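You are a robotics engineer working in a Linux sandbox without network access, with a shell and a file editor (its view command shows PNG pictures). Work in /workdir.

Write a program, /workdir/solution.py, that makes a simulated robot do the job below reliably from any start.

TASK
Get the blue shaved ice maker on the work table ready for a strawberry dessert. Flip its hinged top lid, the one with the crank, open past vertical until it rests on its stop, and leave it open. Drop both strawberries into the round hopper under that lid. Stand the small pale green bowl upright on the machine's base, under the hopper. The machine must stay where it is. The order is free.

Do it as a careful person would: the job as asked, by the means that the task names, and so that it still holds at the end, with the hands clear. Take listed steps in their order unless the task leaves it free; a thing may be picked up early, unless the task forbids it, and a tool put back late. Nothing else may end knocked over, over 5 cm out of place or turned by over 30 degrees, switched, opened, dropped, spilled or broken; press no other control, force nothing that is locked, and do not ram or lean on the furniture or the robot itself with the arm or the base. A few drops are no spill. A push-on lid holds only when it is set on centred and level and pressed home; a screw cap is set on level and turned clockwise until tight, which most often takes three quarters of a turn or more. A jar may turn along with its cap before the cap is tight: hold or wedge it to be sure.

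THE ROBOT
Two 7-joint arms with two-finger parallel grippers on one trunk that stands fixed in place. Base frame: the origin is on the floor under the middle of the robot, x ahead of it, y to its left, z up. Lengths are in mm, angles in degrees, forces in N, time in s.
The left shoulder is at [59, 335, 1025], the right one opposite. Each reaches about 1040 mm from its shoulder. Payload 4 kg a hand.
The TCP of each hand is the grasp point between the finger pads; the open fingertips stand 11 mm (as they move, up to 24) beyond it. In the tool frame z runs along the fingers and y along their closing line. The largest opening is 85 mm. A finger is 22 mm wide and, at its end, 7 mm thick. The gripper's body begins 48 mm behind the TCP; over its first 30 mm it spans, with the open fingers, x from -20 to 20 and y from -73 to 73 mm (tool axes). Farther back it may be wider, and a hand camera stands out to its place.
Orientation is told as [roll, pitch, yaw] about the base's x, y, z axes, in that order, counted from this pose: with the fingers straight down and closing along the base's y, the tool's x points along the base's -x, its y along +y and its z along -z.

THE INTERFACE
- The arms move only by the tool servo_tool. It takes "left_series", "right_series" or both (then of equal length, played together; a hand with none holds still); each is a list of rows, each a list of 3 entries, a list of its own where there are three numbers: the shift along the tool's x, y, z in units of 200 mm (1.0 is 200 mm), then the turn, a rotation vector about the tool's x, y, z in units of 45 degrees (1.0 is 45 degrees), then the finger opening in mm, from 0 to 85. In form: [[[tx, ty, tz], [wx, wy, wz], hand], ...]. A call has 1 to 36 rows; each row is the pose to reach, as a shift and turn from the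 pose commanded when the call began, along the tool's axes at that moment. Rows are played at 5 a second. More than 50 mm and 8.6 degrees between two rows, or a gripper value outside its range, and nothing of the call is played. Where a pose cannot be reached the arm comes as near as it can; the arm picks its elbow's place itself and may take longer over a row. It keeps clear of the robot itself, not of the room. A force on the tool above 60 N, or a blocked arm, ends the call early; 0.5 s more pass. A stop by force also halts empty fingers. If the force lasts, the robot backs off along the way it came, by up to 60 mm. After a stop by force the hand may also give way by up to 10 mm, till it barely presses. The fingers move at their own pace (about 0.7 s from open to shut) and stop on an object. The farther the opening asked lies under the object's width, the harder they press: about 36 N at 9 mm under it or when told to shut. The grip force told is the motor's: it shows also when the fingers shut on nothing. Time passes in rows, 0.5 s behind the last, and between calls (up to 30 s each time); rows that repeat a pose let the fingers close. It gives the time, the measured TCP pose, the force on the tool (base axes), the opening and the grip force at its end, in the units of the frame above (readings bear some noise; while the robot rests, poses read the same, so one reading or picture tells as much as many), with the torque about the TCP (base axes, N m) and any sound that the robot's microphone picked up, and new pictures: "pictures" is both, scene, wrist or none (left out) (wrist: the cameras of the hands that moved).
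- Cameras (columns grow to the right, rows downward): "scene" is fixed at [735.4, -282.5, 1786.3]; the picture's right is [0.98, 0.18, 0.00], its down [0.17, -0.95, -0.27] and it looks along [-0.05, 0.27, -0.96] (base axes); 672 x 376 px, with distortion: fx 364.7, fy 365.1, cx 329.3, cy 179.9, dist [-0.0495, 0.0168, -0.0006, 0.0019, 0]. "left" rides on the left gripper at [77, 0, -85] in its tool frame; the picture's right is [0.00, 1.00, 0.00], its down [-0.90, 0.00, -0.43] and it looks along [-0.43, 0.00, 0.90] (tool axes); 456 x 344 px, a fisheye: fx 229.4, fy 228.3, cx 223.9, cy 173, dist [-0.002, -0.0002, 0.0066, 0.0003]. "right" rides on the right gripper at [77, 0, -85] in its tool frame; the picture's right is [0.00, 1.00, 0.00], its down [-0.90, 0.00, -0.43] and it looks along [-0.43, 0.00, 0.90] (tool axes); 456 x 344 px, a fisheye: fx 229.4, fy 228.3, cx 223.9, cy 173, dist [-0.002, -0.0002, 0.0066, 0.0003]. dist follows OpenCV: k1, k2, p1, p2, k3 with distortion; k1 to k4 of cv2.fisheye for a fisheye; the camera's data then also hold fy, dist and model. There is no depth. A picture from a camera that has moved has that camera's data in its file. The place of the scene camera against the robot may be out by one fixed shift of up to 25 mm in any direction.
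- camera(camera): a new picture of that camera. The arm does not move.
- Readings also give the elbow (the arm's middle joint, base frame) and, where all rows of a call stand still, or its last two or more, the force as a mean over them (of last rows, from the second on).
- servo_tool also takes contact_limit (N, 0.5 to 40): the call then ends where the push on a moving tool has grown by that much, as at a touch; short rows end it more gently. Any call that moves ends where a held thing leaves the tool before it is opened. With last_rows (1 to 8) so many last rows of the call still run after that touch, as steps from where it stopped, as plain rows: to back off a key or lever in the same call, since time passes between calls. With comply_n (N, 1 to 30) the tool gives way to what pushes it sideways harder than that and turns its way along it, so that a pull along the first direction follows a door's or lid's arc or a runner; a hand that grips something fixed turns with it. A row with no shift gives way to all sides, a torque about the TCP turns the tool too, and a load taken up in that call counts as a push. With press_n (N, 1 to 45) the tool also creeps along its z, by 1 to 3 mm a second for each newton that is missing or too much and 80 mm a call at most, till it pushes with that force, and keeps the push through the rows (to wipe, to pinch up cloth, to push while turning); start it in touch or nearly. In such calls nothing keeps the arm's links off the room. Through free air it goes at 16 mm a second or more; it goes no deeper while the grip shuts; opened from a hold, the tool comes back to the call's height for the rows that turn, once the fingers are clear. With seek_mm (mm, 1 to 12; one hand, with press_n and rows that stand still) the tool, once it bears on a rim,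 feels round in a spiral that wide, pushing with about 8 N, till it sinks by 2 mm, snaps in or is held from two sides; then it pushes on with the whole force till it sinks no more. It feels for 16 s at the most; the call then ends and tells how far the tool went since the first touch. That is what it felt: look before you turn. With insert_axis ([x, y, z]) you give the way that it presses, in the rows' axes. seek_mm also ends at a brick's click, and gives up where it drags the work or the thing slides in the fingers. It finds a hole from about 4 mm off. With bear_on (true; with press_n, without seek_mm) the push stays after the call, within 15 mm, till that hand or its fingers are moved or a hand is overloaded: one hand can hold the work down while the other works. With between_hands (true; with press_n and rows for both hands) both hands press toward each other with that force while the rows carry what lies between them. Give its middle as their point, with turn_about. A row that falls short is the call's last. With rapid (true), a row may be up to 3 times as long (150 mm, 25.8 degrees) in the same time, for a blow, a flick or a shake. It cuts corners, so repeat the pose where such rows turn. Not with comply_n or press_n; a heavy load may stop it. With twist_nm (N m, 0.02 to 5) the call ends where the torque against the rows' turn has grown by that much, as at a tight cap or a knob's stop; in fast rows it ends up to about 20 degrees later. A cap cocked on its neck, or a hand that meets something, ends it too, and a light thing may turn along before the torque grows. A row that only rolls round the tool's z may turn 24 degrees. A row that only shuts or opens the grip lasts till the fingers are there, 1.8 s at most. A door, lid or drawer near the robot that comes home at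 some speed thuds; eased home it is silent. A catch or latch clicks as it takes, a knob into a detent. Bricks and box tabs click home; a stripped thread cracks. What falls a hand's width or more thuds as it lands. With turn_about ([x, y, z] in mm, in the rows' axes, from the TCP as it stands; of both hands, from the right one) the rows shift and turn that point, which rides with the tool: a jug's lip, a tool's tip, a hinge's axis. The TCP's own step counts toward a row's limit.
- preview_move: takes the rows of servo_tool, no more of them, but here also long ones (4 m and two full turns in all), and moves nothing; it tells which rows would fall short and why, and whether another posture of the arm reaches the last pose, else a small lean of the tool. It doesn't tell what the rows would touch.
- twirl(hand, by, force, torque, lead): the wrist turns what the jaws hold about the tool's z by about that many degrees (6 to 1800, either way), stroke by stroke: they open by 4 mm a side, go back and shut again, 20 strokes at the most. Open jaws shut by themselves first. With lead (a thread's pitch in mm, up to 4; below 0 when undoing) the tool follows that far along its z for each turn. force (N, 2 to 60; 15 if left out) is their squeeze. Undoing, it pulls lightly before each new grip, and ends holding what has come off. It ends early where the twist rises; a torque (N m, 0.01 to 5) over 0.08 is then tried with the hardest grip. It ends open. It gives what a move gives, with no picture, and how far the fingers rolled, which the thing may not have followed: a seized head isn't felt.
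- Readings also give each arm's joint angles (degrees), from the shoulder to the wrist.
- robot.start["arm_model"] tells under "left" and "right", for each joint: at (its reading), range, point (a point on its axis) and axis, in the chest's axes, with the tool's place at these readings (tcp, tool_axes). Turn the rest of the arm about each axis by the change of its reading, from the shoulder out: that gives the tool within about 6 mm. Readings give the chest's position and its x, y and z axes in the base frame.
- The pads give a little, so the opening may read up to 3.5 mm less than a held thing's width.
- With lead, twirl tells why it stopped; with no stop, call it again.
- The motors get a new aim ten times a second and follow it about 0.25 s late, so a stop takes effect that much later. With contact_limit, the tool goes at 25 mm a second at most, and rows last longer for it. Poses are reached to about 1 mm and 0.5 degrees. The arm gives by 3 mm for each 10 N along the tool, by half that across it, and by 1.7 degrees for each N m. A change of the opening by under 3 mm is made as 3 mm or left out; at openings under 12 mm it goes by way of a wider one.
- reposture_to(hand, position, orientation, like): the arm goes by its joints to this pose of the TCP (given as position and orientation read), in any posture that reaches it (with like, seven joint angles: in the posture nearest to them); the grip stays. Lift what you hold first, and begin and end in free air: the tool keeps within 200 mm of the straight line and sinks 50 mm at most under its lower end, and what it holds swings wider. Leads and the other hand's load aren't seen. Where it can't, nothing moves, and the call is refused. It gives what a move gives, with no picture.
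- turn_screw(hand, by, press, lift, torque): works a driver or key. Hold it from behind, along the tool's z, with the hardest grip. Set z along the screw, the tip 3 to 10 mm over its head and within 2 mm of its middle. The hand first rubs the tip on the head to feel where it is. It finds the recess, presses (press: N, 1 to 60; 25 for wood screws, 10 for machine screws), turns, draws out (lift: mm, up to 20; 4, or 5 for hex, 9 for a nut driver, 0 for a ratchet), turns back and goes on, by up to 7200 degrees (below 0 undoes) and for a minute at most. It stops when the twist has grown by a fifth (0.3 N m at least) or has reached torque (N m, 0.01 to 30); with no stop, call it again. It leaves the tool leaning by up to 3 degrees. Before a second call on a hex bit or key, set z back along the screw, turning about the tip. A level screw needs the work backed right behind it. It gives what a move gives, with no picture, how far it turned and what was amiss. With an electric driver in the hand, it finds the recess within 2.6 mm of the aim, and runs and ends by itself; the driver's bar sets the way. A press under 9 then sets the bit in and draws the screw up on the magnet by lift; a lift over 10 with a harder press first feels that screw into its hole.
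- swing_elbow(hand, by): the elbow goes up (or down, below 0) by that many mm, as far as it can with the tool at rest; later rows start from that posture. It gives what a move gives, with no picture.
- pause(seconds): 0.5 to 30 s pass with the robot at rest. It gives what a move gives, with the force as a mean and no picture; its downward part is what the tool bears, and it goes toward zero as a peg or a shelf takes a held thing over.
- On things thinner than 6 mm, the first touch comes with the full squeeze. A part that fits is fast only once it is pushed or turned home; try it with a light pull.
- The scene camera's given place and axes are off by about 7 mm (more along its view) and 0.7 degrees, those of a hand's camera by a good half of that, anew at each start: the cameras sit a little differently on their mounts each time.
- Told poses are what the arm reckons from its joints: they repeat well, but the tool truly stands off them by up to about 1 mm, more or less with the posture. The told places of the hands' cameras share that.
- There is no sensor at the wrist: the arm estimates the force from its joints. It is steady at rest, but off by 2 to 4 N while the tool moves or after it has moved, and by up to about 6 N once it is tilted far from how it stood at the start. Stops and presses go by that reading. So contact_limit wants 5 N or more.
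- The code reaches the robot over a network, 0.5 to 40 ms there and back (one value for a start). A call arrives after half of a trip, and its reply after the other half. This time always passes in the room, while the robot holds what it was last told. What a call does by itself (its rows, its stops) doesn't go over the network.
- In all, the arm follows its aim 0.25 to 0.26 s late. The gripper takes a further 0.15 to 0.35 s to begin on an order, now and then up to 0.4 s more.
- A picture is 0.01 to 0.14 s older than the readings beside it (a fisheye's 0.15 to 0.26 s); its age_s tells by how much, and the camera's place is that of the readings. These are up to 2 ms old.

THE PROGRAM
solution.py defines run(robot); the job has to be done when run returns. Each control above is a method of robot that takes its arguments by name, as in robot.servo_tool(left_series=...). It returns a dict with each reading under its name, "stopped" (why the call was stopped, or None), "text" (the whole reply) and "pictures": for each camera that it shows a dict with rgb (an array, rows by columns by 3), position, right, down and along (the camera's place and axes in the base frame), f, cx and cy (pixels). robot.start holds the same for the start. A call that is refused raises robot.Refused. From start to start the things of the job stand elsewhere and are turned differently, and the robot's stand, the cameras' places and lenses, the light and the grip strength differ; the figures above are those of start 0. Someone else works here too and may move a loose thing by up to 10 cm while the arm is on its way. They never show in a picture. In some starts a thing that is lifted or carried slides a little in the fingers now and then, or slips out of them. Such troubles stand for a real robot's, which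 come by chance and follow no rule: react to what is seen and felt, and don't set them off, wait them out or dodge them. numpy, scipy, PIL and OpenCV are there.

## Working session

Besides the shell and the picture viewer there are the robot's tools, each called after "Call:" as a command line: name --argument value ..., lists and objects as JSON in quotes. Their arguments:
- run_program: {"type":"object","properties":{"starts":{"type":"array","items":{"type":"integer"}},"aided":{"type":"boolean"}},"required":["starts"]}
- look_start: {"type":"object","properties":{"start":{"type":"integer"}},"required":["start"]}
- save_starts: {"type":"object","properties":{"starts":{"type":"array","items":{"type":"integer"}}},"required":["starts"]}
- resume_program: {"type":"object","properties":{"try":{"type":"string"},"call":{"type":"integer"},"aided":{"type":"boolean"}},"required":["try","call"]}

Start 0 reads:
time: 0.0
left_position: [417.9, 191.3, 1132.7]
left_orientation: [0.0, 0.0, 0.0]
left_force: [0.0, 0.0, 0.0]
left_wrist_torque: [0.0, 0.0, 0.0]
left_finger_gap: 85.3
left_grip_force: 0.2
left_joint angles: [-11.5, 13.4, -42.7, 79.0, 9.1, 91.1, 149.7]
left_elbow: [150.0, 356.1, 1435.0]
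right_position: [418.2, -191.9, 1160.9]
right_orientation: [0.0, 0.0, 0.0]
right_force: [0.0, 0.0, 0.0]
right_wrist_torque: [0.0, 0.0, 0.0]
right_finger_gap: 85.3
right_grip_force: 0.1
right_joint angles: [-8.2, 12.9, -38.9, 73.6, 8.1, 96.2, 150.9]
right_elbow: [148.0, -349.9, 1435.8]
chest position: [0.1, -0.1, 1024.9]
chest axes: [[1.0, 0.0, 0.0], [0.0, 1.0, 0.0], [0.0, 0.0, 1.0]]
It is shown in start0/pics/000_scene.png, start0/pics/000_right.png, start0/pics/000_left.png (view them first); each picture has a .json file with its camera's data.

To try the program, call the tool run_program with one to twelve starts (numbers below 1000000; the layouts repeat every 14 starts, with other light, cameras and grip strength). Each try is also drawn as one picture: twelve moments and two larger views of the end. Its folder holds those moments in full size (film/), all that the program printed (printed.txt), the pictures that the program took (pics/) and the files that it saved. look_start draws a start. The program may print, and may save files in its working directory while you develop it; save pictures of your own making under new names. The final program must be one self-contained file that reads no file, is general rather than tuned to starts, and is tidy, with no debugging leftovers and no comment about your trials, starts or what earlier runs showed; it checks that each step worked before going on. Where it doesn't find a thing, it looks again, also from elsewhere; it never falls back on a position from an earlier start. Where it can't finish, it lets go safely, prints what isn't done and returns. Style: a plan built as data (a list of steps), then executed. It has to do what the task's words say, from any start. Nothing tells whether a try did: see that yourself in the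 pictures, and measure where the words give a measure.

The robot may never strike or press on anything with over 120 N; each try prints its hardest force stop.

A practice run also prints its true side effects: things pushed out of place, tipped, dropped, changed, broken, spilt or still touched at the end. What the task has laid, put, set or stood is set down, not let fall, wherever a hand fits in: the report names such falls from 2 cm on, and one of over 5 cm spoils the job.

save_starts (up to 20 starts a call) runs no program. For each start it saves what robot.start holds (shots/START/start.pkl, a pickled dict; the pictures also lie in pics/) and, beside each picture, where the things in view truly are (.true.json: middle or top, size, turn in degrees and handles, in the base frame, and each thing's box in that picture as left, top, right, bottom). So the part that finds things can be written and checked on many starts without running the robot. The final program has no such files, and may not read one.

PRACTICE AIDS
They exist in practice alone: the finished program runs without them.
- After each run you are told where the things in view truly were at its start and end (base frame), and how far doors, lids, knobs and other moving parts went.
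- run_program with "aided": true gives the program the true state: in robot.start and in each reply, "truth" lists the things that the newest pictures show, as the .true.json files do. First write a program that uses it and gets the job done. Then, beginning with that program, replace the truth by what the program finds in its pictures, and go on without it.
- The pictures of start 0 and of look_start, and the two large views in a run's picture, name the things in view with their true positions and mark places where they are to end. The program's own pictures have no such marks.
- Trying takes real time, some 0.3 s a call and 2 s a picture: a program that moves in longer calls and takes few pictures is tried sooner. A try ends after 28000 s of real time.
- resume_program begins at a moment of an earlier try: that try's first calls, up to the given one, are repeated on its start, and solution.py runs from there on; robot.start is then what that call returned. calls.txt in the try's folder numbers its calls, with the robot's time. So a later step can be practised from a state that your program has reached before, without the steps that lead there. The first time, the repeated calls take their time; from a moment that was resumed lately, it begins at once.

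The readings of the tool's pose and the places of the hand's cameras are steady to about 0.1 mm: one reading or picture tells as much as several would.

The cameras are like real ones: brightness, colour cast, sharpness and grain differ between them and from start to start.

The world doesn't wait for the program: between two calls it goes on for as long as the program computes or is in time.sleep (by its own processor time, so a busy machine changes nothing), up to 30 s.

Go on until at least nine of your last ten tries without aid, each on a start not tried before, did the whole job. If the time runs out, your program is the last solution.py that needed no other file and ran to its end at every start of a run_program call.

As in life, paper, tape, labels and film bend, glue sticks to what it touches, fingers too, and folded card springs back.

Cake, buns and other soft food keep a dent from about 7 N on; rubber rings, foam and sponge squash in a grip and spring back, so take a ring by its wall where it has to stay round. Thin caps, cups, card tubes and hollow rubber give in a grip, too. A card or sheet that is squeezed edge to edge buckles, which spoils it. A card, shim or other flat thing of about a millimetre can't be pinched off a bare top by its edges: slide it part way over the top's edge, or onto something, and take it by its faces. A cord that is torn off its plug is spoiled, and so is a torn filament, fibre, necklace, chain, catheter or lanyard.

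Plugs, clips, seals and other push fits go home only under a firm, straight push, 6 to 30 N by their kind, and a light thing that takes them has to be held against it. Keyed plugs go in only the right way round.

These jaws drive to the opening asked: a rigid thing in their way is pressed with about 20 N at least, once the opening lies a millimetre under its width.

```bash
cd /workdir; ls -laR . | head -50; cat start0/pics/*.json; nproc; free -g
```

```text
.:
total 16
drwxr-xr-x  4 agent agent 4096 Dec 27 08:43 .
drwxr-xr-x 22 root  root  4096 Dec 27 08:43 ..
drwxr-xr-x  2 agent agent 4096 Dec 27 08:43 pics
drwxr-xr-x  3 agent agent 4096 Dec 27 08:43 start0

./pics:
total 8
drwxr-xr-x 2 agent agent 4096 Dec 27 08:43 .
drwxr-xr-x 4 agent agent 4096 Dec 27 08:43 ..

./start0:
total 12
drwxr-xr-x 3 agent agent 4096 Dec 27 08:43 .
drwxr-xr-x 4 agent agent 4096 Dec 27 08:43 ..
drwxr-xr-x 2 agent agent 4096 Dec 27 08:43 pics

./start0/pics:
total 856
drwxr-xr-x 2 agent agent   4096 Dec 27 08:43 .
drwxr-xr-x 3 agent agent   4096 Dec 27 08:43 ..
-rw-r--r-- 1 agent agent    270 Jan  1  1970 000_left.json
-rw-r--r-- 1 agent agent 226942 Jan  1  1970 000_left.png
-rw-r--r-- 1 agent agent    272 Jan  1  1970 000_right.json
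-rw-r--r-- 1 agent agent 234022 Jan  1  1970 000_right.png
-rw-r--r-- 1 agent agent    275 Jan  1  1970 000_scene.json
-rw-r--r-- 1 agent agent 385195 Jan  1  1970 000_scene.png
{"position": [341.0, 190.9, 1217.2], "right": [0.0005, 1.0, -0.0007], "down": [0.9027, -0.0002, 0.4302], "along": [0.4302, -0.0008, -0.9027], "f": 229.4, "cx": 223.9, "cy": 173.0, "fy": 228.3, "dist": [-0.002, -0.0002, 0.0066, 0.0003], "model": "fisheye", "age_s": 0.24}{"position": [341.0, -191.9, 1245.4], "right": [0.0009, 1.0, -0.0007], "down": [0.9026, -0.0006, 0.4306], "along": [0.4306, -0.0011, -0.9026], "f": 229.4, "cx": 223.9, "cy": 173.0, "fy": 228.3, "dist": [-0.002, -0.0002, 0.0066, 0.0003], "model": "fisheye", "age_s": 0.215}{"position": [735.4, -282.5, 1786.3], "right": [0.9844, 0.1762, 0.0], "down": [0.1694, -0.9466, -0.2742], "along": [-0.0483, 0.2699, -0.9617], "f": 364.7, "cx": 329.3, "cy": 179.9, "fy": 365.1, "dist": [-0.0495, 0.0168, -0.0006, 0.0019, 0], "model": "radial", "age_s": 0.037}2
               total        used        free      shared  buff/cache   available
Mem:               3           0           3           0           0           3
Swap:              0           0           0
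```

View /workdir/start0/pics/000_scene.png

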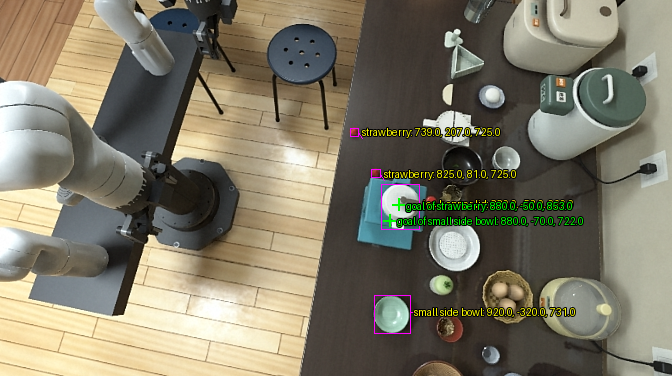

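View /workdir/start0/pics/000_right.png

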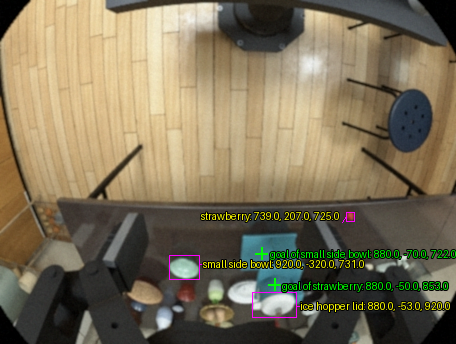

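View /workdir/start0/pics/000_left.png

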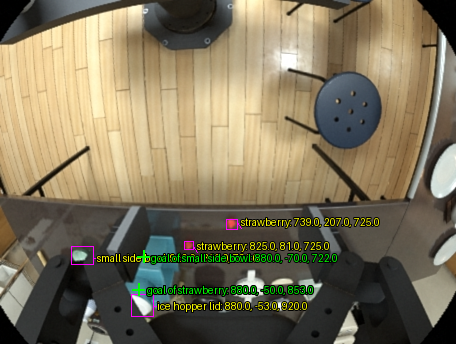

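Call:
save_starts --starts '[0,1,2,3,4,5,6,7,8,9,10,11,12,13,14,15,16,17,18,19]'

```text
shots/0: start.pkl, pics/000_scene.true.json, pics/000_right.true.json, pics/000_left.true.json
shots/1: start.pkl, pics/000_scene.true.json, pics/000_right.true.json, pics/000_left.true.json
shots/2: start.pkl, pics/000_scene.true.json, pics/000_right.true.json, pics/000_left.true.json
shots/3: start.pkl, pics/000_scene.true.json, pics/000_right.true.json, pics/000_left.true.json
shots/4: start.pkl, pics/000_scene.true.json, pics/000_right.true.json, pics/000_left.true.json
shots/5: start.pkl, pics/000_scene.true.json, pics/000_right.true.json, pics/000_left.true.json
shots/6: start.pkl, pics/000_scene.true.json, pics/000_right.true.json, pics/000_left.true.json
shots/7: start.pkl, pics/000_scene.true.json, pics/000_right.true.json, pics/000_left.true.json
shots/8: start.pkl, pics/000_scene.true.json, pics/000_right.true.json, pics/000_left.true.json
shots/9: start.pkl, pics/000_scene.true.json, pics/000_right.true.json, pics/000_left.true.json
shots/10: start.pkl, pics/000_scene.true.json, pics/000_right.true.json, pics/000_left.true.json
shots/11: start.pkl, pics/000_scene.true.json, pics/000_right.true.json, pics/000_left.true.json
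shots/12: start.pkl, pics/000_scene.true.json, pics/000_right.true.json, pics/000_left.true.json
shots/13: start.pkl, pics/000_scene.true.json, pics/000_right.true.json, pics/000_left.true.json
shots/14: start.pkl, pics/000_scene.true.json, pics/000_right.true.json, pics/000_left.true.json
shots/15: start.pkl, pics/000_scene.true.json, pics/000_right.true.json, pics/000_left.true.json
shots/16: start.pkl, pics/000_scene.true.json, pics/000_right.true.json, pics/000_left.true.json
shots/17: start.pkl, pics/000_scene.true.json, pics/000_right.true.json, pics/000_left.true.json
shots/18: start.pkl, pics/000_scene.true.json, pics/000_right.true.json, pics/000_left.true.json
shots/19: start.pkl, pics/000_scene.true.json, pics/000_right.true.json, pics/000_left.true.json
```

Call:
look_start --start 1

```text
time: 0.0
left_position: [435.7, 146.5, 1132.3]
left_orientation: [0.0, 0.0, 0.0]
left_force: [0.0, 0.0, 0.0]
left_wrist_torque: [0.0, 0.0, 0.0]
left_finger_gap: 85.1
left_grip_force: 0.0
left_joint angles: [7.5, 16.2, -26.1, 73.3, 7.0, 92.1, 147.5]
left_elbow: [175.0, 321.1, 1430.0]
right_position: [318.7, -199.7, 1195.2]
right_orientation: [0.0, 0.0, 0.0]
right_force: [0.0, 0.0, 0.0]
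right_wrist_torque: [0.0, 0.0, 0.0]
right_finger_gap: 85.1
right_grip_force: 0.1
right_joint angles: [31.4, -2.7, 4.6, 81.8, 0.2, 101.0, 153.2]
right_elbow: [45.9, -344.9, 1445.0]
chest position: [-0.0, 0.0, 1024.7]
chest axes: [[1.0, 0.0, 0.0], [0.0, 1.0, 0.0], [0.0, 0.0, 1.0]]
pictures: runs/002_start1/pics/000_scene.png, runs/002_start1/pics/000_right.png, runs/002_start1/pics/000_left.png
```

```bash
cd /workdir; ls -R shots/0; cat shots/0/pics/*.true.json; python3 -c "
import pickle
d=pickle.load(open('shots/0/start.pkl','rb'))
for k,v in d.items():
    if k=='pictures':
        for c,p in v.items(): print(c,{a:(b if a!='rgb' else b.shape) for a,b in p.items()})
    else: print(k,repr(v))
"; python3 -V; pip list 2>/dev/null
```

```text
shots/0:
pics
start.pkl

shots/0/pics:
000_left.json
000_left.png
000_left.true.json
000_right.json
000_right.png
000_right.true.json
000_scene.json
000_scene.png
000_scene.true.json
{"time_s": 0.0, "things": [{"name": "ice hopper lid", "centre": [880.0, -53.0, 920.0], "handles": [[880.0, -108.0, 917.0]], "moves": "turns", "axis": [-1.0, 0.0, 0.0], "pivot": [880.0, 8.0, 914.0], "now": -0.0, "shut_open": [0.0, 95.0], "box": [131, 294, 153, 316]}, {"name": "strawberry", "centre": [825.0, 81.0, 725.0], "size": [28.0, 28.0, 30.0], "yaw": -178.0, "tilt": 0, "foot_top_z": [710.0, 740.0], "box": [184, 241, 193, 249]}, {"name": "ice hopper", "top": [880.0, -50.0, 853.0], "size": [60.0, 60.0], "yaw": 0.0}, {"name": "strawberry", "centre": [739.0, 207.0, 725.0], "size": [28.0, 28.0, 30.0], "yaw": 144.0, "tilt": 0, "foot_top_z": [710.0, 740.0], "box": [226, 219, 237, 229]}, {"name": "small side bowl", "centre": [920.0, -320.0, 731.0], "size": [97.0, 97.0, 42.0], "yaw": 108.0, "tilt": 0, "foot_top_z": [710.0, 752.0], "box": [71, 246, 93, 264]},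 {"name": "shaved ice stand", "top": [880.0, -70.0, 722.0], "size": [116.0, 116.0], "yaw": 0.0}]}{"time_s": 0.0, "things": [{"name": "ice hopper lid", "centre": [880.0, -53.0, 920.0], "handles": [[880.0, -108.0, 917.0]], "moves": "turns", "axis": [-1.0, 0.0, 0.0], "pivot": [880.0, 8.0, 914.0], "now": -0.0, "shut_open": [0.0, 95.0], "box": [252, 292, 296, 317]}, {"name": "strawberry", "centre": [825.0, 81.0, 725.0], "size": [28.0, 28.0, 30.0], "yaw": -178.0, "tilt": 0, "foot_top_z": [710.0, 740.0]}, {"name": "ice hopper", "top": [880.0, -50.0, 853.0], "size": [60.0, 60.0], "yaw": 0.0}, {"name": "strawberry", "centre": [739.0, 207.0, 725.0], "size": [28.0, 28.0, 30.0], "yaw": 144.0, "tilt": 0, "foot_top_z": [710.0, 740.0], "box": [346, 212, 354, 221]}, {"name": "small side bowl", "centre": [920.0, -320.0, 731.0], "size": [97.0, 97.0, 42.0], "yaw": 108.0, "tilt": 0, "foot_top_z": [710.0, 752.0], "box": [169, 255, 199, 279]}, {"name": "shaved ice stand", "top": [880.0, -70.0, 722.0], "size": [116.0, 116.0], "yaw": 0.0}]}{"time_s": 0.0, "things": [{"name": "ice hopper lid", "centre": [880.0, -53.0, 920.0], "handles": [[880.0, -108.0, 917.0]], "moves": "turns", "axis": [-1.0, 0.0, 0.0], "pivot": [880.0, 8.0, 914.0], "now": -0.0, "shut_open": [0.0, 95.0], "box": [381, 184, 419, 229]}, {"name": "strawberry", "centre": [825.0, 81.0, 725.0], "size": [28.0, 28.0, 30.0], "yaw": -178.0, "tilt": 0, "foot_top_z": [710.0, 740.0], "box": [371, 169, 380, 177]}, {"name": "ice hopper", "top": [880.0, -50.0, 853.0], "size": [60.0, 60.0], "yaw": 0.0}, {"name": "strawberry", "centre": [739.0, 207.0, 725.0], "size": [28.0, 28.0, 30.0], "yaw": 144.0, "tilt": 0, "foot_top_z": [710.0, 740.0], "box": [350, 128, 358, 136]}, {"name": "small side bowl", "centre": [920.0, -320.0, 731.0], "size": [97.0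, 97.0, 42.0], "yaw": 108.0, "tilt": 0, "foot_top_z": [710.0, 752.0], "box": [374, 295, 410, 333]}, {"name": "shaved ice stand", "top": [880.0, -70.0, 722.0], "size": [116.0, 116.0], "yaw": 0.0}]}stopped None
text 'time: 0.0\nleft_position: [417.9, 191.3, 1132.7]\nleft_orientation: [0.0, 0.0, 0.0]\nleft_force: [0.0, 0.0, 0.0]\nleft_wrist_torque: [0.0, 0.0, 0.0]\nleft_finger_gap: 85.3\nleft_grip_force: 0.2\nleft_joint angles: [-11.5, 13.4, -42.7, 79.0, 9.1, 91.1, 149.7]\nleft_elbow: [150.0, 356.1, 1435.0]\nright_position: [418.2, -191.9, 1160.9]\nright_orientation: [0.0, 0.0, 0.0]\nright_force: [0.0, 0.0, 0.0]\nright_wrist_torque: [0.0, 0.0, 0.0]\nright_finger_gap: 85.3\nright_grip_force: 0.1\nright_joint angles: [-8.2, 12.9, -38.9, 73.6, 8.1, 96.2, 150.9]\nright_elbow: [148.0, -349.9, 1435.8]\nchest position: [0.1, -0.1, 1024.9]\nchest axes: [[1.0, 0.0, 0.0], [0.0, 1.0, 0.0], [0.0, 0.0, 1.0]]'
time 0.0
left_position [417.9, 191.3, 1132.7]
left_orientation [0.0, 0.0, 0.0]
left_force [0.0, 0.0, 0.0]
left_wrist_torque [0.0, 0.0, 0.0]
left_finger_gap 85.3
left_grip_force 0.2
left_joint angles [-11.5, 13.4, -42.7, 79.0, 9.1, 91.1, 149.7]
left_elbow [150.0, 356.1, 1435.0]
right_position [418.2, -191.9, 1160.9]
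right_orientation [0.0, 0.0, 0.0]
right_force [0.0, 0.0, 0.0]
right_wrist_torque [0.0, 0.0, 0.0]
right_finger_gap 85.3
right_grip_force 0.1
right_joint angles [-8.2, 12.9, -38.9, 73.6, 8.1, 96.2, 150.9]
right_elbow [148.0, -349.9, 1435.8]
chest position [0.1, -0.1, 1024.9]
chest axes [[1.0, 0.0, 0.0], [0.0, 1.0, 0.0], [0.0, 0.0, 1.0]]
scene {'position': array([ 735.4, -282.5, 1786.3]), 'right': array([0.9844, 0.1762, 0.    ]), 'down': array([ 0.1694, -0.9466, -0.2742]), 'along': array([-0.0483,  0.2699, -0.9617]), 'f': 364.7, 'cx': 329.3, 'cy': 179.9, 'fy': 365.1, 'dist': array([-0.0495,  0.0168, -0.0006,  0.0019,  0.    ]), 'model': 'radial', 'age_s': 0.037, 'rgb': (376, 672, 3)}
right {'position': array([ 341. , -191.9, 1245.4]), 'right': array([ 9.e-04,  1.e+00, -7.e-04]), 'down': array([ 9.026e-01, -6.000e-04,  4.306e-01]), 'along': array([ 0.4306, -0.0011, -0.9026]), 'f': 229.4, 'cx': 223.9, 'cy': 173.0, 'fy': 228.3, 'dist': array([-0.002 , -0.0002,  0.0066,  0.0003]), 'model': 'fisheye', 'age_s': 0.215, 'rgb': (344, 456, 3)}
left {'position': array([ 341. ,  190.9, 1217.2]), 'right': array([ 5.e-04,  1.e+00, -7.e-04]), 'down': array([ 9.027e-01, -2.000e-04,  4.302e-01]), 'along': array([ 4.302e-01, -8.000e-04, -9.027e-01]), 'f': 229.4, 'cx': 223.9, 'cy': 173.0, 'fy': 228.3, 'dist': array([-0.002 , -0.0002,  0.0066,  0.0003]), 'model': 'fisheye', 'age_s': 0.24, 'rgb': (344, 456, 3)}
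arm_model {'left': {'at': [-11.47, 13.42, -42.72, 78.95, 9.06, 91.1, 149.72], 'range': [[-175.0, 175.0], [-126.0, 126.0], [-175.0, 175.0], [2.0, 145.0], [-175.0, 175.0], [-117.0, 117.0], [-175.0, 175.0]], 'point': [[60.0, 330.0, -128.4], [58.9, 335.3, 0.0], [105.5, 351.2, 204.6], [150.2, 355.5, 410.3], [326.9, 245.0, 415.3], [418.3, 191.4, 417.3], [418.2, 191.3, 249.8]], 'axis': [[0.0, 0.0, -1.0], [-0.1988, 0.98, 0.0], [0.2275, 0.0461, 0.9727], [0.5007, 0.8512, -0.1575], [0.8633, -0.5043, 0.0191], [0.5044, 0.8635, 0.0], [-0.0002, 0.0001, -1.0]], 'slides': [False, False, False, False, False, False, False], 'tcp': [418.2, 191.3, 107.8], 'tool_axes': [[-1.0, 0.0001, 0.0002], [0.0001, 1.0, 0.0001], [-0.0002, 0.0001, -1.0]]}, 'right': {'at': [-8.19, 12.93, -38.91, 73.63, 8.14, 96.18, 150.86], 'range': [[-175.0, 175.0], [-126.0, 126.0], [-175.0, 175.0], [2.0, 145.0], [-175.0, 175.0], [-117.0, 117.0], [-175.0, 175.0]], 'point': [[60.0, -330.0, -128.4], [59.2, -335.3, 0.0], [104.9, -348.3, 205.0], [148.4, -349.6, 411.0], [326.2, -243.3, 434.3], [418.2, -191.9, 445.7], [418.1, -191.8, 278.2]], 'axis': [[0.0, 0.0, 1.0], [0.1425, 0.9898, 0.0], [-0.2215, 0.0319, -0.9746], [-0.495, 0.8575, 0.1405], [-0.8686, -0.4837, -0.1076], [-0.4865, 0.8737, -0.0002], [0.0, 0.0002, 1.0]], 'slides': [False, False, False, False, False, False, False], 'tcp': [418.1, -191.8, 136.2], 'tool_axes': [[-1.0, 0.0004, 0.0], [0.0004, 1.0, -0.0002], [0.0, -0.0002, -1.0]]}}
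Python 3.13.15
```

View /workdir/runs/002_start1/pics/000_scene.png

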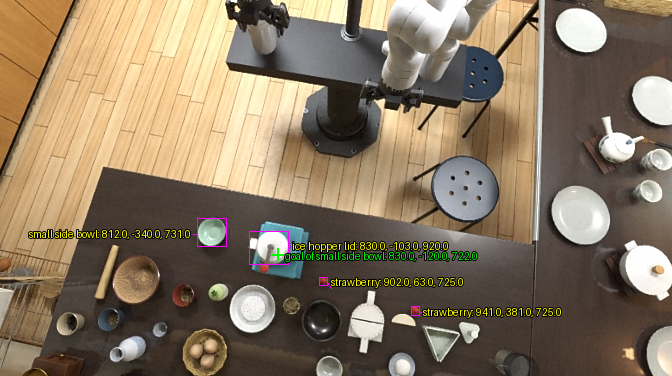

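```bash
cd /workdir; cat > tab.py <<'E'
import json,pickle,sys,glob
import numpy as np
for s in sorted(int(p.split('/')[1]) for p in glob.glob('shots/*')):
    d=pickle.load(open(f'shots/{s}/start.pkl','rb'))
    T={}
    for c in ['scene','left','right']:
        for t in json.load(open(f'shots/{s}/pics/000_{c}.true.json'))['things']:
            T[(t['name'],tuple(t.get('centre',t.get('top'))))]=t
    print('==',s,'cam',d['pictures']['scene']['position'],d['pictures']['scene']['along'],d['pictures']['scene']['f'],d['pictures']['left']['f'],'L',d['left_position'],'R',d['right_position'],'chest',d['chest position'])
    for k,t in sorted(T.items()):
        print('   ',k, t.get('yaw',''), t.get('axis',''),t.get('pivot',''),t.get('handles',''),t.get('size',''),t.get('tilt',''))
E
python3 tab.py; python3 -c "
import numpy,scipy,cv2,PIL;print(numpy.__version__,scipy.__version__,cv2.__version__,PIL.__version__)
import matplotlib"
python3 -c "
from PIL import Image
for k in range(2):
    W=Image.new('RGB',(672*3,376*3))
    for i in range(9):
        W.paste(Image.open(f'shots/{k*9+i}/pics/000_scene.png'),(672*(i%3),376*(i//3)))
    W.save(f'pics/all{k}.png')
"
```

```text
== 0 cam [ 735.4 -282.5 1786.3] [-0.0483  0.2699 -0.9617] 364.7 229.4 L [417.9, 191.3, 1132.7] R [418.2, -191.9, 1160.9] chest [0.1, -0.1, 1024.9]
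    ('ice hopper', (880.0, -50.0, 853.0)) 0.0    [60.0, 60.0] 
    ('ice hopper lid', (880.0, -53.0, 920.0))  [-1.0, 0.0, 0.0] [880.0, 8.0, 914.0] [[880.0, -108.0, 917.0]]  
    ('shaved ice stand', (880.0, -70.0, 722.0)) 0.0    [116.0, 116.0] 
    ('small side bowl', (920.0, -320.0, 731.0)) 108.0    [97.0, 97.0, 42.0] 0
    ('strawberry', (739.0, 207.0, 725.0)) 144.0    [28.0, 28.0, 30.0] 0
    ('strawberry', (825.0, 81.0, 725.0)) -178.0    [28.0, 28.0, 30.0] 0
== 1 cam [ 866.2   66.2 1930. ] [-0.2575 -0.0459 -0.9652] 354.5 229.4 L [435.7, 146.5, 1132.3] R [318.7, -199.7, 1195.2] chest [-0.0, 0.0, 1024.7]
    ('ice hopper lid', (830.0, -103.0, 920.0))  [-1.0, 0.0, 0.0] [830.0, -42.0, 914.0] [[830.0, -158.0, 917.0]]  
    ('shaved ice stand', (830.0, -120.0, 722.0)) 0.0    [116.0, 116.0] 
    ('small side bowl', (812.0, -340.0, 731.0)) -32.0    [97.0, 97.0, 42.0] 0
    ('strawberry', (902.0, 63.0, 725.0)) 172.0    [28.0, 28.0, 30.0] 0
    ('strawberry', (941.0, 381.0, 725.0)) -72.0    [28.0, 28.0, 30.0] 0
== 2 cam [ 448.5   36.7 1917.6] [ 0.3099  0.0518 -0.9494] 497.3 229.4 L [431.3, 160.2, 1133.0] R [328.8, -182.5, 1186.1] chest [0.0, -0.0, 1024.7]
    ('ice hopper', (830.0, -100.0, 853.0)) 0.0    [60.0, 60.0] 
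    ('ice hopper lid', (830.0, -103.0, 920.0))  [-1.0, 0.0, 0.0] [830.0, -42.0, 914.0] [[830.0, -158.0, 917.0]]  
    ('shaved ice stand', (830.0, -120.0, 722.0)) 0.0    [116.0, 116.0] 
    ('small side bowl', (844.0, -285.0, 731.0)) 2.0    [97.0, 97.0, 42.0] 0
    ('strawberry', (806.0, 104.0, 725.0)) 139.0    [28.0, 28.0, 30.0] 0
    ('strawberry', (908.0, 413.0, 725.0)) 147.0    [28.0, 28.0, 30.0] 0
== 3 cam [ 409.  -127.6 1744.7] [ 0.3155  0.2092 -0.9256] 497.3 229.4 L [421.7, 183.2, 1153.9] R [342.5, -155.3, 1190.3] chest [0.1, -0.1, 1024.9]
    ('ice hopper lid', (780.0, -3.0, 920.0))  [-1.0, 0.0, 0.0] [780.0, 58.0, 914.0] [[780.0, -58.0, 917.0]]  
    ('shaved ice stand', (780.0, -20.0, 722.0)) 0.0    [116.0, 116.0] 
    ('small side bowl', (757.0, -188.0, 731.0)) 117.0    [97.0, 97.0, 42.0] 0
    ('strawberry', (683.0, 141.0, 725.0)) 91.0    [28.0, 28.0, 30.0] 0
    ('strawberry', (766.0, 169.0, 725.0)) 142.0    [28.0, 28.0, 30.0] 0
== 4 cam [ 529.2  203.1 1772.3] [ 0.303  -0.2626 -0.9161] 497.3 229.4 L [362.8, 99.0, 1201.8] R [394.9, -236.4, 1171.9] chest [0.1, 0.1, 1024.7]
    ('ice hopper', (880.0, -50.0, 853.0)) 0.0    [60.0, 60.0] 
    ('ice hopper lid', (880.0, -53.0, 920.0))  [-1.0, 0.0, 0.0] [880.0, 8.0, 914.0] [[880.0, -108.0, 917.0]]  
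    ('shaved ice stand', (880.0, -70.0, 722.0)) 0.0    [116.0, 116.0] 
    ('small side bowl', (844.0, -310.0, 731.0)) 72.0    [97.0, 97.0, 42.0] 0
    ('strawberry', (811.0, 72.0, 725.0)) -162.0    [28.0, 28.0, 30.0] 0
    ('strawberry', (931.0, 107.0, 725.0)) 125.0    [28.0, 28.0, 30.0] 0
== 5 cam [ 407.5 -182.3 1884.2] [ 0.3371  0.0902 -0.9371] 497.3 229.4 L [350.4, 137.3, 1154.3] R [326.4, -186.2, 1216.8] chest [0.2, -0.1, 1024.9]
    ('ice hopper', (830.0, -50.0, 853.0)) 0.0    [60.0, 60.0] 
    ('ice hopper lid', (830.0, -53.0, 920.0))  [-1.0, 0.0, 0.0] [830.0, 8.0, 914.0] [[830.0, -108.0, 917.0]]  
    ('shaved ice stand', (830.0, -70.0, 722.0)) 0.0    [116.0, 116.0] 
    ('small side bowl', (744.0, -435.0, 731.0)) 53.0    [97.0, 97.0, 42.0] 0
    ('strawberry', (692.0, 121.0, 725.0)) -21.0    [28.0, 28.0, 30.0] 0
    ('strawberry', (879.0, 195.0, 725.0)) -10.0    [28.0, 28.0, 30.0] 0
== 6 cam [ 660.7 -280.6 1839.5] [-0.0408  0.2087 -0.9771] 408.6 229.4 L [364.3, 94.4, 1180.1] R [419.3, -190.3, 1162.0] chest [-0.1, 0.1, 1024.9]
    ('ice hopper', (830.0, -50.0, 853.0)) 0.0    [60.0, 60.0] 
    ('ice hopper lid', (830.0, -53.0, 920.0))  [-1.0, 0.0, 0.0] [830.0, 8.0, 914.0] [[830.0, -108.0, 917.0]]  
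    ('shaved ice stand', (830.0, -70.0, 722.0)) 0.0    [116.0, 116.0] 
    ('small side bowl', (840.0, -333.0, 731.0)) 31.0    [97.0, 97.0, 42.0] 0
    ('strawberry', (664.0, 168.0, 725.0)) -126.0    [28.0, 28.0, 30.0] 0
    ('strawberry', (878.0, 209.0, 725.0)) -1.0    [28.0, 28.0, 30.0] 0
== 7 cam [ 652.4 -398.6 1735.2] [-0.0629  0.4199 -0.9054] 385.9 229.4 L [355.3, 123.4, 1205.1] R [428.4, -168.5, 1133.5] chest [0.0, 0.1, 1024.8]
    ('ice hopper lid', (780.0, -3.0, 920.0))  [-1.0, 0.0, 0.0] [780.0, 58.0, 914.0] [[780.0, -58.0, 917.0]]  
    ('shaved ice stand', (780.0, -20.0, 722.0)) 0.0    [116.0, 116.0] 
    ('small side bowl', (671.0, -275.0, 731.0)) -32.0    [97.0, 97.0, 42.0] 0
    ('strawberry', (658.0, 20.0, 725.0)) -49.0    [28.0, 28.0, 30.0] 0
    ('strawberry', (786.0, 174.0, 725.0)) -90.0    [28.0, 28.0, 30.0] 0
== 8 cam [ 634.9 -135.5 1813. ] [-0.0386  0.1567 -0.9869] 383.6 229.4 L [359.2, 112.7, 1214.0] R [415.1, -199.0, 1133.1] chest [0.0, 0.1, 1024.8]
    ('ice hopper lid', (830.0, -103.0, 920.0))  [-1.0, 0.0, 0.0] [830.0, -42.0, 914.0] [[830.0, -158.0, 917.0]]  
    ('shaved ice stand', (830.0, -120.0, 722.0)) 0.0    [116.0, 116.0] 
    ('small side bowl', (873.0, -271.0, 731.0)) 170.0    [97.0, 97.0, 42.0] 0
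    ('strawberry', (680.0, 301.0, 725.0)) -83.0    [28.0, 28.0, 30.0] 0
    ('strawberry', (693.0, 19.0, 725.0)) 26.0    [28.0, 28.0, 30.0] 0
== 9 cam [ 656.2  -47.3 1883.6] [-0.0165  0.085  -0.9962] 390.1 229.4 L [414.9, 198.7, 1133.0] R [355.0, -123.6, 1202.9] chest [0.0, 0.1, 1024.8]
    ('ice hopper lid', (830.0, -53.0, 920.0))  [-1.0, 0.0, 0.0] [830.0, 8.0, 914.0] [[830.0, -108.0, 917.0]]  
    ('shaved ice stand', (830.0, -70.0, 722.0)) 0.0    [116.0, 116.0] 
    ('small side bowl', (843.0, -286.0, 731.0)) -119.0    [97.0, 97.0, 42.0] 0
    ('strawberry', (764.0, 71.0, 725.0)) 31.0    [28.0, 28.0, 30.0] 0
    ('strawberry', (832.0, 384.0, 725.0)) 173.0    [28.0, 28.0, 30.0] 0
== 10 cam [ 502.5 -311.2 1906.4] [ 0.2255  0.2177 -0.9496] 440.6 229.4 L [425.0, 175.9, 1132.9] R [391.3, -240.3, 1132.4] chest [0.1, 0.0, 1024.8]
    ('ice hopper', (880.0, -100.0, 853.0)) 0.0    [60.0, 60.0] 
    ('ice hopper lid', (880.0, -103.0, 920.0))  [-1.0, 0.0, 0.0] [880.0, -42.0, 914.0] [[880.0, -158.0, 917.0]]  
    ('shaved ice stand', (880.0, -120.0, 722.0)) 0.0    [116.0, 116.0] 
    ('small side bowl', (837.0, -536.0, 731.0)) 138.0    [97.0, 97.0, 42.0] 0
    ('strawberry', (845.0, 282.0, 725.0)) -29.0    [28.0, 28.0, 30.0] 0
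    ('strawberry', (941.0, 114.0, 725.0)) 84.0    [28.0, 28.0, 30.0] 0
== 11 cam [ 389.7 -226.9 1820.9] [ 0.3668  0.1957 -0.9095] 497.3 229.4 L [358.7, 113.7, 1192.7] R [350.2, -137.0, 1207.7] chest [-0.0, 0.1, 1024.9]
    ('ice hopper', (830.0, -50.0, 853.0)) 0.0    [60.0, 60.0] 
    ('ice hopper lid', (830.0, -53.0, 920.0))  [-1.0, 0.0, 0.0] [830.0, 8.0, 914.0] [[830.0, -108.0, 917.0]]  
    ('shaved ice stand', (830.0, -70.0, 722.0)) 0.0    [116.0, 116.0] 
    ('small side bowl', (829.0, -392.0, 731.0)) -117.0    [97.0, 97.0, 42.0] 0
    ('strawberry', (734.0, 152.0, 725.0)) -78.0    [28.0, 28.0, 30.0] 0
    ('strawberry', (807.0, 220.0, 725.0)) -110.0    [28.0, 28.0, 30.0] 0
== 12 cam [ 528.9 -129.7 1924.4] [ 0.1604  0.1721 -0.9719] 421.8 229.4 L [349.1, 140.6, 1157.6] R [326.7, -187.0, 1217.7] chest [-0.2, 0.1, 1024.7]
    ('ice hopper', (830.0, -50.0, 853.0)) 0.0    [60.0, 60.0] 
    ('ice hopper lid', (830.0, -53.0, 920.0))  [-1.0, 0.0, 0.0] [830.0, 8.0, 914.0] [[830.0, -108.0, 917.0]]  
    ('shaved ice stand', (830.0, -70.0, 722.0)) 0.0    [116.0, 116.0] 
    ('small side bowl', (743.0, -372.0, 731.0)) -28.0    [97.0, 97.0, 42.0] 0
    ('strawberry', (830.0, 198.0, 725.0)) 34.0    [28.0, 28.0, 30.0] 0
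    ('strawberry', (841.0, 377.0, 725.0)) -16.0    [28.0, 28.0, 30.0] 0
== 13 cam [ 352.2 -237.3 1860.6] [ 0.3456  0.2317 -0.9093] 497.3 229.4 L [335.4, 170.9, 1220.7] R [409.5, -208.8, 1132.8] chest [0.1, 0.0, 1024.9]
    ('ice hopper', (830.0, -50.0, 853.0)) 0.0    [60.0, 60.0] 
    ('ice hopper lid', (830.0, -53.0, 920.0))  [-1.0, 0.0, 0.0] [830.0, 8.0, 914.0] [[830.0, -108.0, 917.0]]  
    ('shaved ice stand', (830.0, -70.0, 722.0)) 0.0    [116.0, 116.0] 
    ('small side bowl', (828.0, -428.0, 731.0)) 52.0    [97.0, 97.0, 42.0] 0
    ('strawberry', (766.0, 355.0, 725.0)) -106.0    [28.0, 28.0, 30.0] 0
    ('strawberry', (796.0, 280.0, 725.0)) -158.0    [28.0, 28.0, 30.0] 0
== 14 cam [ 430.6 -132.5 1801.1] [ 0.3911  0.161  -0.9062] 497.3 229.4 L [421.2, 184.3, 1132.8] R [322.1, -194.6, 1190.8] chest [0.0, -0.0, 1024.9]
    ('ice hopper', (880.0, -50.0, 853.0)) 0.0    [60.0, 60.0] 
    ('ice hopper lid', (880.0, -53.0, 920.0))  [-1.0, 0.0, 0.0] [880.0, 8.0, 914.0] [[880.0, -108.0, 917.0]]  
    ('shaved ice stand', (880.0, -70.0, 722.0)) 0.0    [116.0, 116.0] 
    ('small side bowl', (920.0, -320.0, 731.0)) 108.0    [97.0, 97.0, 42.0] 0
    ('strawberry', (739.0, 207.0, 725.0)) 144.0    [28.0, 28.0, 30.0] 0
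    ('strawberry', (825.0, 81.0, 725.0)) -178.0    [28.0, 28.0, 30.0] 0
== 15 cam [ 370.1  104.5 1902.6] [ 0.422  -0.0684 -0.904 ] 497.3 229.4 L [445.5, 111.6, 1132.4] R [349.3, -139.2, 1164.5] chest [0.2, 0.1, 1024.7]
    ('ice hopper', (830.0, -100.0, 853.0)) 0.0    [60.0, 60.0] 
    ('ice hopper lid', (830.0, -103.0, 920.0))  [-1.0, 0.0, 0.0] [830.0, -42.0, 914.0] [[830.0, -158.0, 917.0]]  
    ('shaved ice stand', (830.0, -120.0, 722.0)) 0.0    [116.0, 116.0] 
    ('small side bowl', (812.0, -340.0, 731.0)) -32.0    [97.0, 97.0, 42.0] 0
    ('strawberry', (902.0, 63.0, 725.0)) 172.0    [28.0, 28.0, 30.0] 0
    ('strawberry', (941.0, 381.0, 725.0)) -72.0    [28.0, 28.0, 30.0] 0
== 16 cam [ 523.9  -98.7 1885.4] [ 0.2492  0.2002 -0.9475] 474.8 229.4 L [434.7, 150.7, 1132.5] R [424.7, -176.1, 1132.8] chest [-0.0, -0.0, 1024.7]
    ('ice hopper lid', (830.0, -103.0, 920.0))  [-1.0, 0.0, 0.0] [830.0, -42.0, 914.0] [[830.0, -158.0, 917.0]]  
    ('shaved ice stand', (830.0, -120.0, 722.0)) 0.0    [116.0, 116.0] 
    ('small side bowl', (844.0, -285.0, 731.0)) 2.0    [97.0, 97.0, 42.0] 0
    ('strawberry', (806.0, 104.0, 725.0)) 139.0    [28.0, 28.0, 30.0] 0
    ('strawberry', (908.0, 413.0, 725.0)) 147.0    [28.0, 28.0, 30.0] 0
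== 17 cam [ 529.3  -65.7 1778.9] [ 0.0388  0.1018 -0.9941] 497.3 229.4 L [337.7, 165.3, 1198.2] R [357.5, -116.0, 1194.8] chest [0.1, -0.1, 1024.7]
    ('ice hopper lid', (780.0, -3.0, 920.0))  [-1.0, 0.0, 0.0] [780.0, 58.0, 914.0] [[780.0, -58.0, 917.0]]  
    ('shaved ice stand', (780.0, -20.0, 722.0)) 0.0    [116.0, 116.0] 
    ('small side bowl', (757.0, -188.0, 731.0)) 117.0    [97.0, 97.0, 42.0] 0
    ('strawberry', (683.0, 141.0, 725.0)) 91.0    [28.0, 28.0, 30.0] 0
    ('strawberry', (766.0, 169.0, 725.0)) 142.0    [28.0, 28.0, 30.0] 0
== 18 cam [ 860.3 -226.6 1786.2] [-0.2428  0.2325 -0.9418] 369.2 229.4 L [426.9, 172.3, 1132.3] R [419.6, -187.6, 1132.3] chest [-0.0, 0.2, 1024.8]
    ('ice hopper', (880.0, -50.0, 853.0)) 0.0    [60.0, 60.0] 
    ('ice hopper lid', (880.0, -53.0, 920.0))  [-1.0, 0.0, 0.0] [880.0, 8.0, 914.0] [[880.0, -108.0, 917.0]]  
    ('shaved ice stand', (880.0, -70.0, 722.0)) 0.0    [116.0, 116.0] 
    ('small side bowl', (844.0, -310.0, 731.0)) 72.0    [97.0, 97.0, 42.0] 0
    ('strawberry', (811.0, 72.0, 725.0)) -162.0    [28.0, 28.0, 30.0] 0
    ('strawberry', (931.0, 107.0, 725.0)) 125.0    [28.0, 28.0, 30.0] 0
== 19 cam [ 817.3 -383.5 1847.2] [-0.1707  0.3262 -0.9298] 347.4 229.4 L [356.0, 122.5, 1170.6] R [407.0, -214.2, 1132.8] chest [0.0, -0.1, 1024.9]
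    ('ice hopper', (830.0, -50.0, 853.0)) 0.0    [60.0, 60.0] 
    ('ice hopper lid', (830.0, -53.0, 920.0))  [-1.0, 0.0, 0.0] [830.0, 8.0, 914.0] [[830.0, -108.0, 917.0]]  
    ('shaved ice stand', (830.0, -70.0, 722.0)) 0.0    [116.0, 116.0] 
    ('small side bowl', (744.0, -435.0, 731.0)) 53.0    [97.0, 97.0, 42.0] 0
    ('strawberry', (692.0, 121.0, 725.0)) -21.0    [28.0, 28.0, 30.0] 0
    ('strawberry', (879.0, 195.0, 725.0)) -10.0    [28.0, 28.0, 30.0] 0
2.3.5 1.16.1 4.12.0 12.3.0Traceback (most recent call last):
  File "<string>", line 3, in <module>
    import matplotlib
ModuleNotFoundError: No module named 'matplotlib'
```

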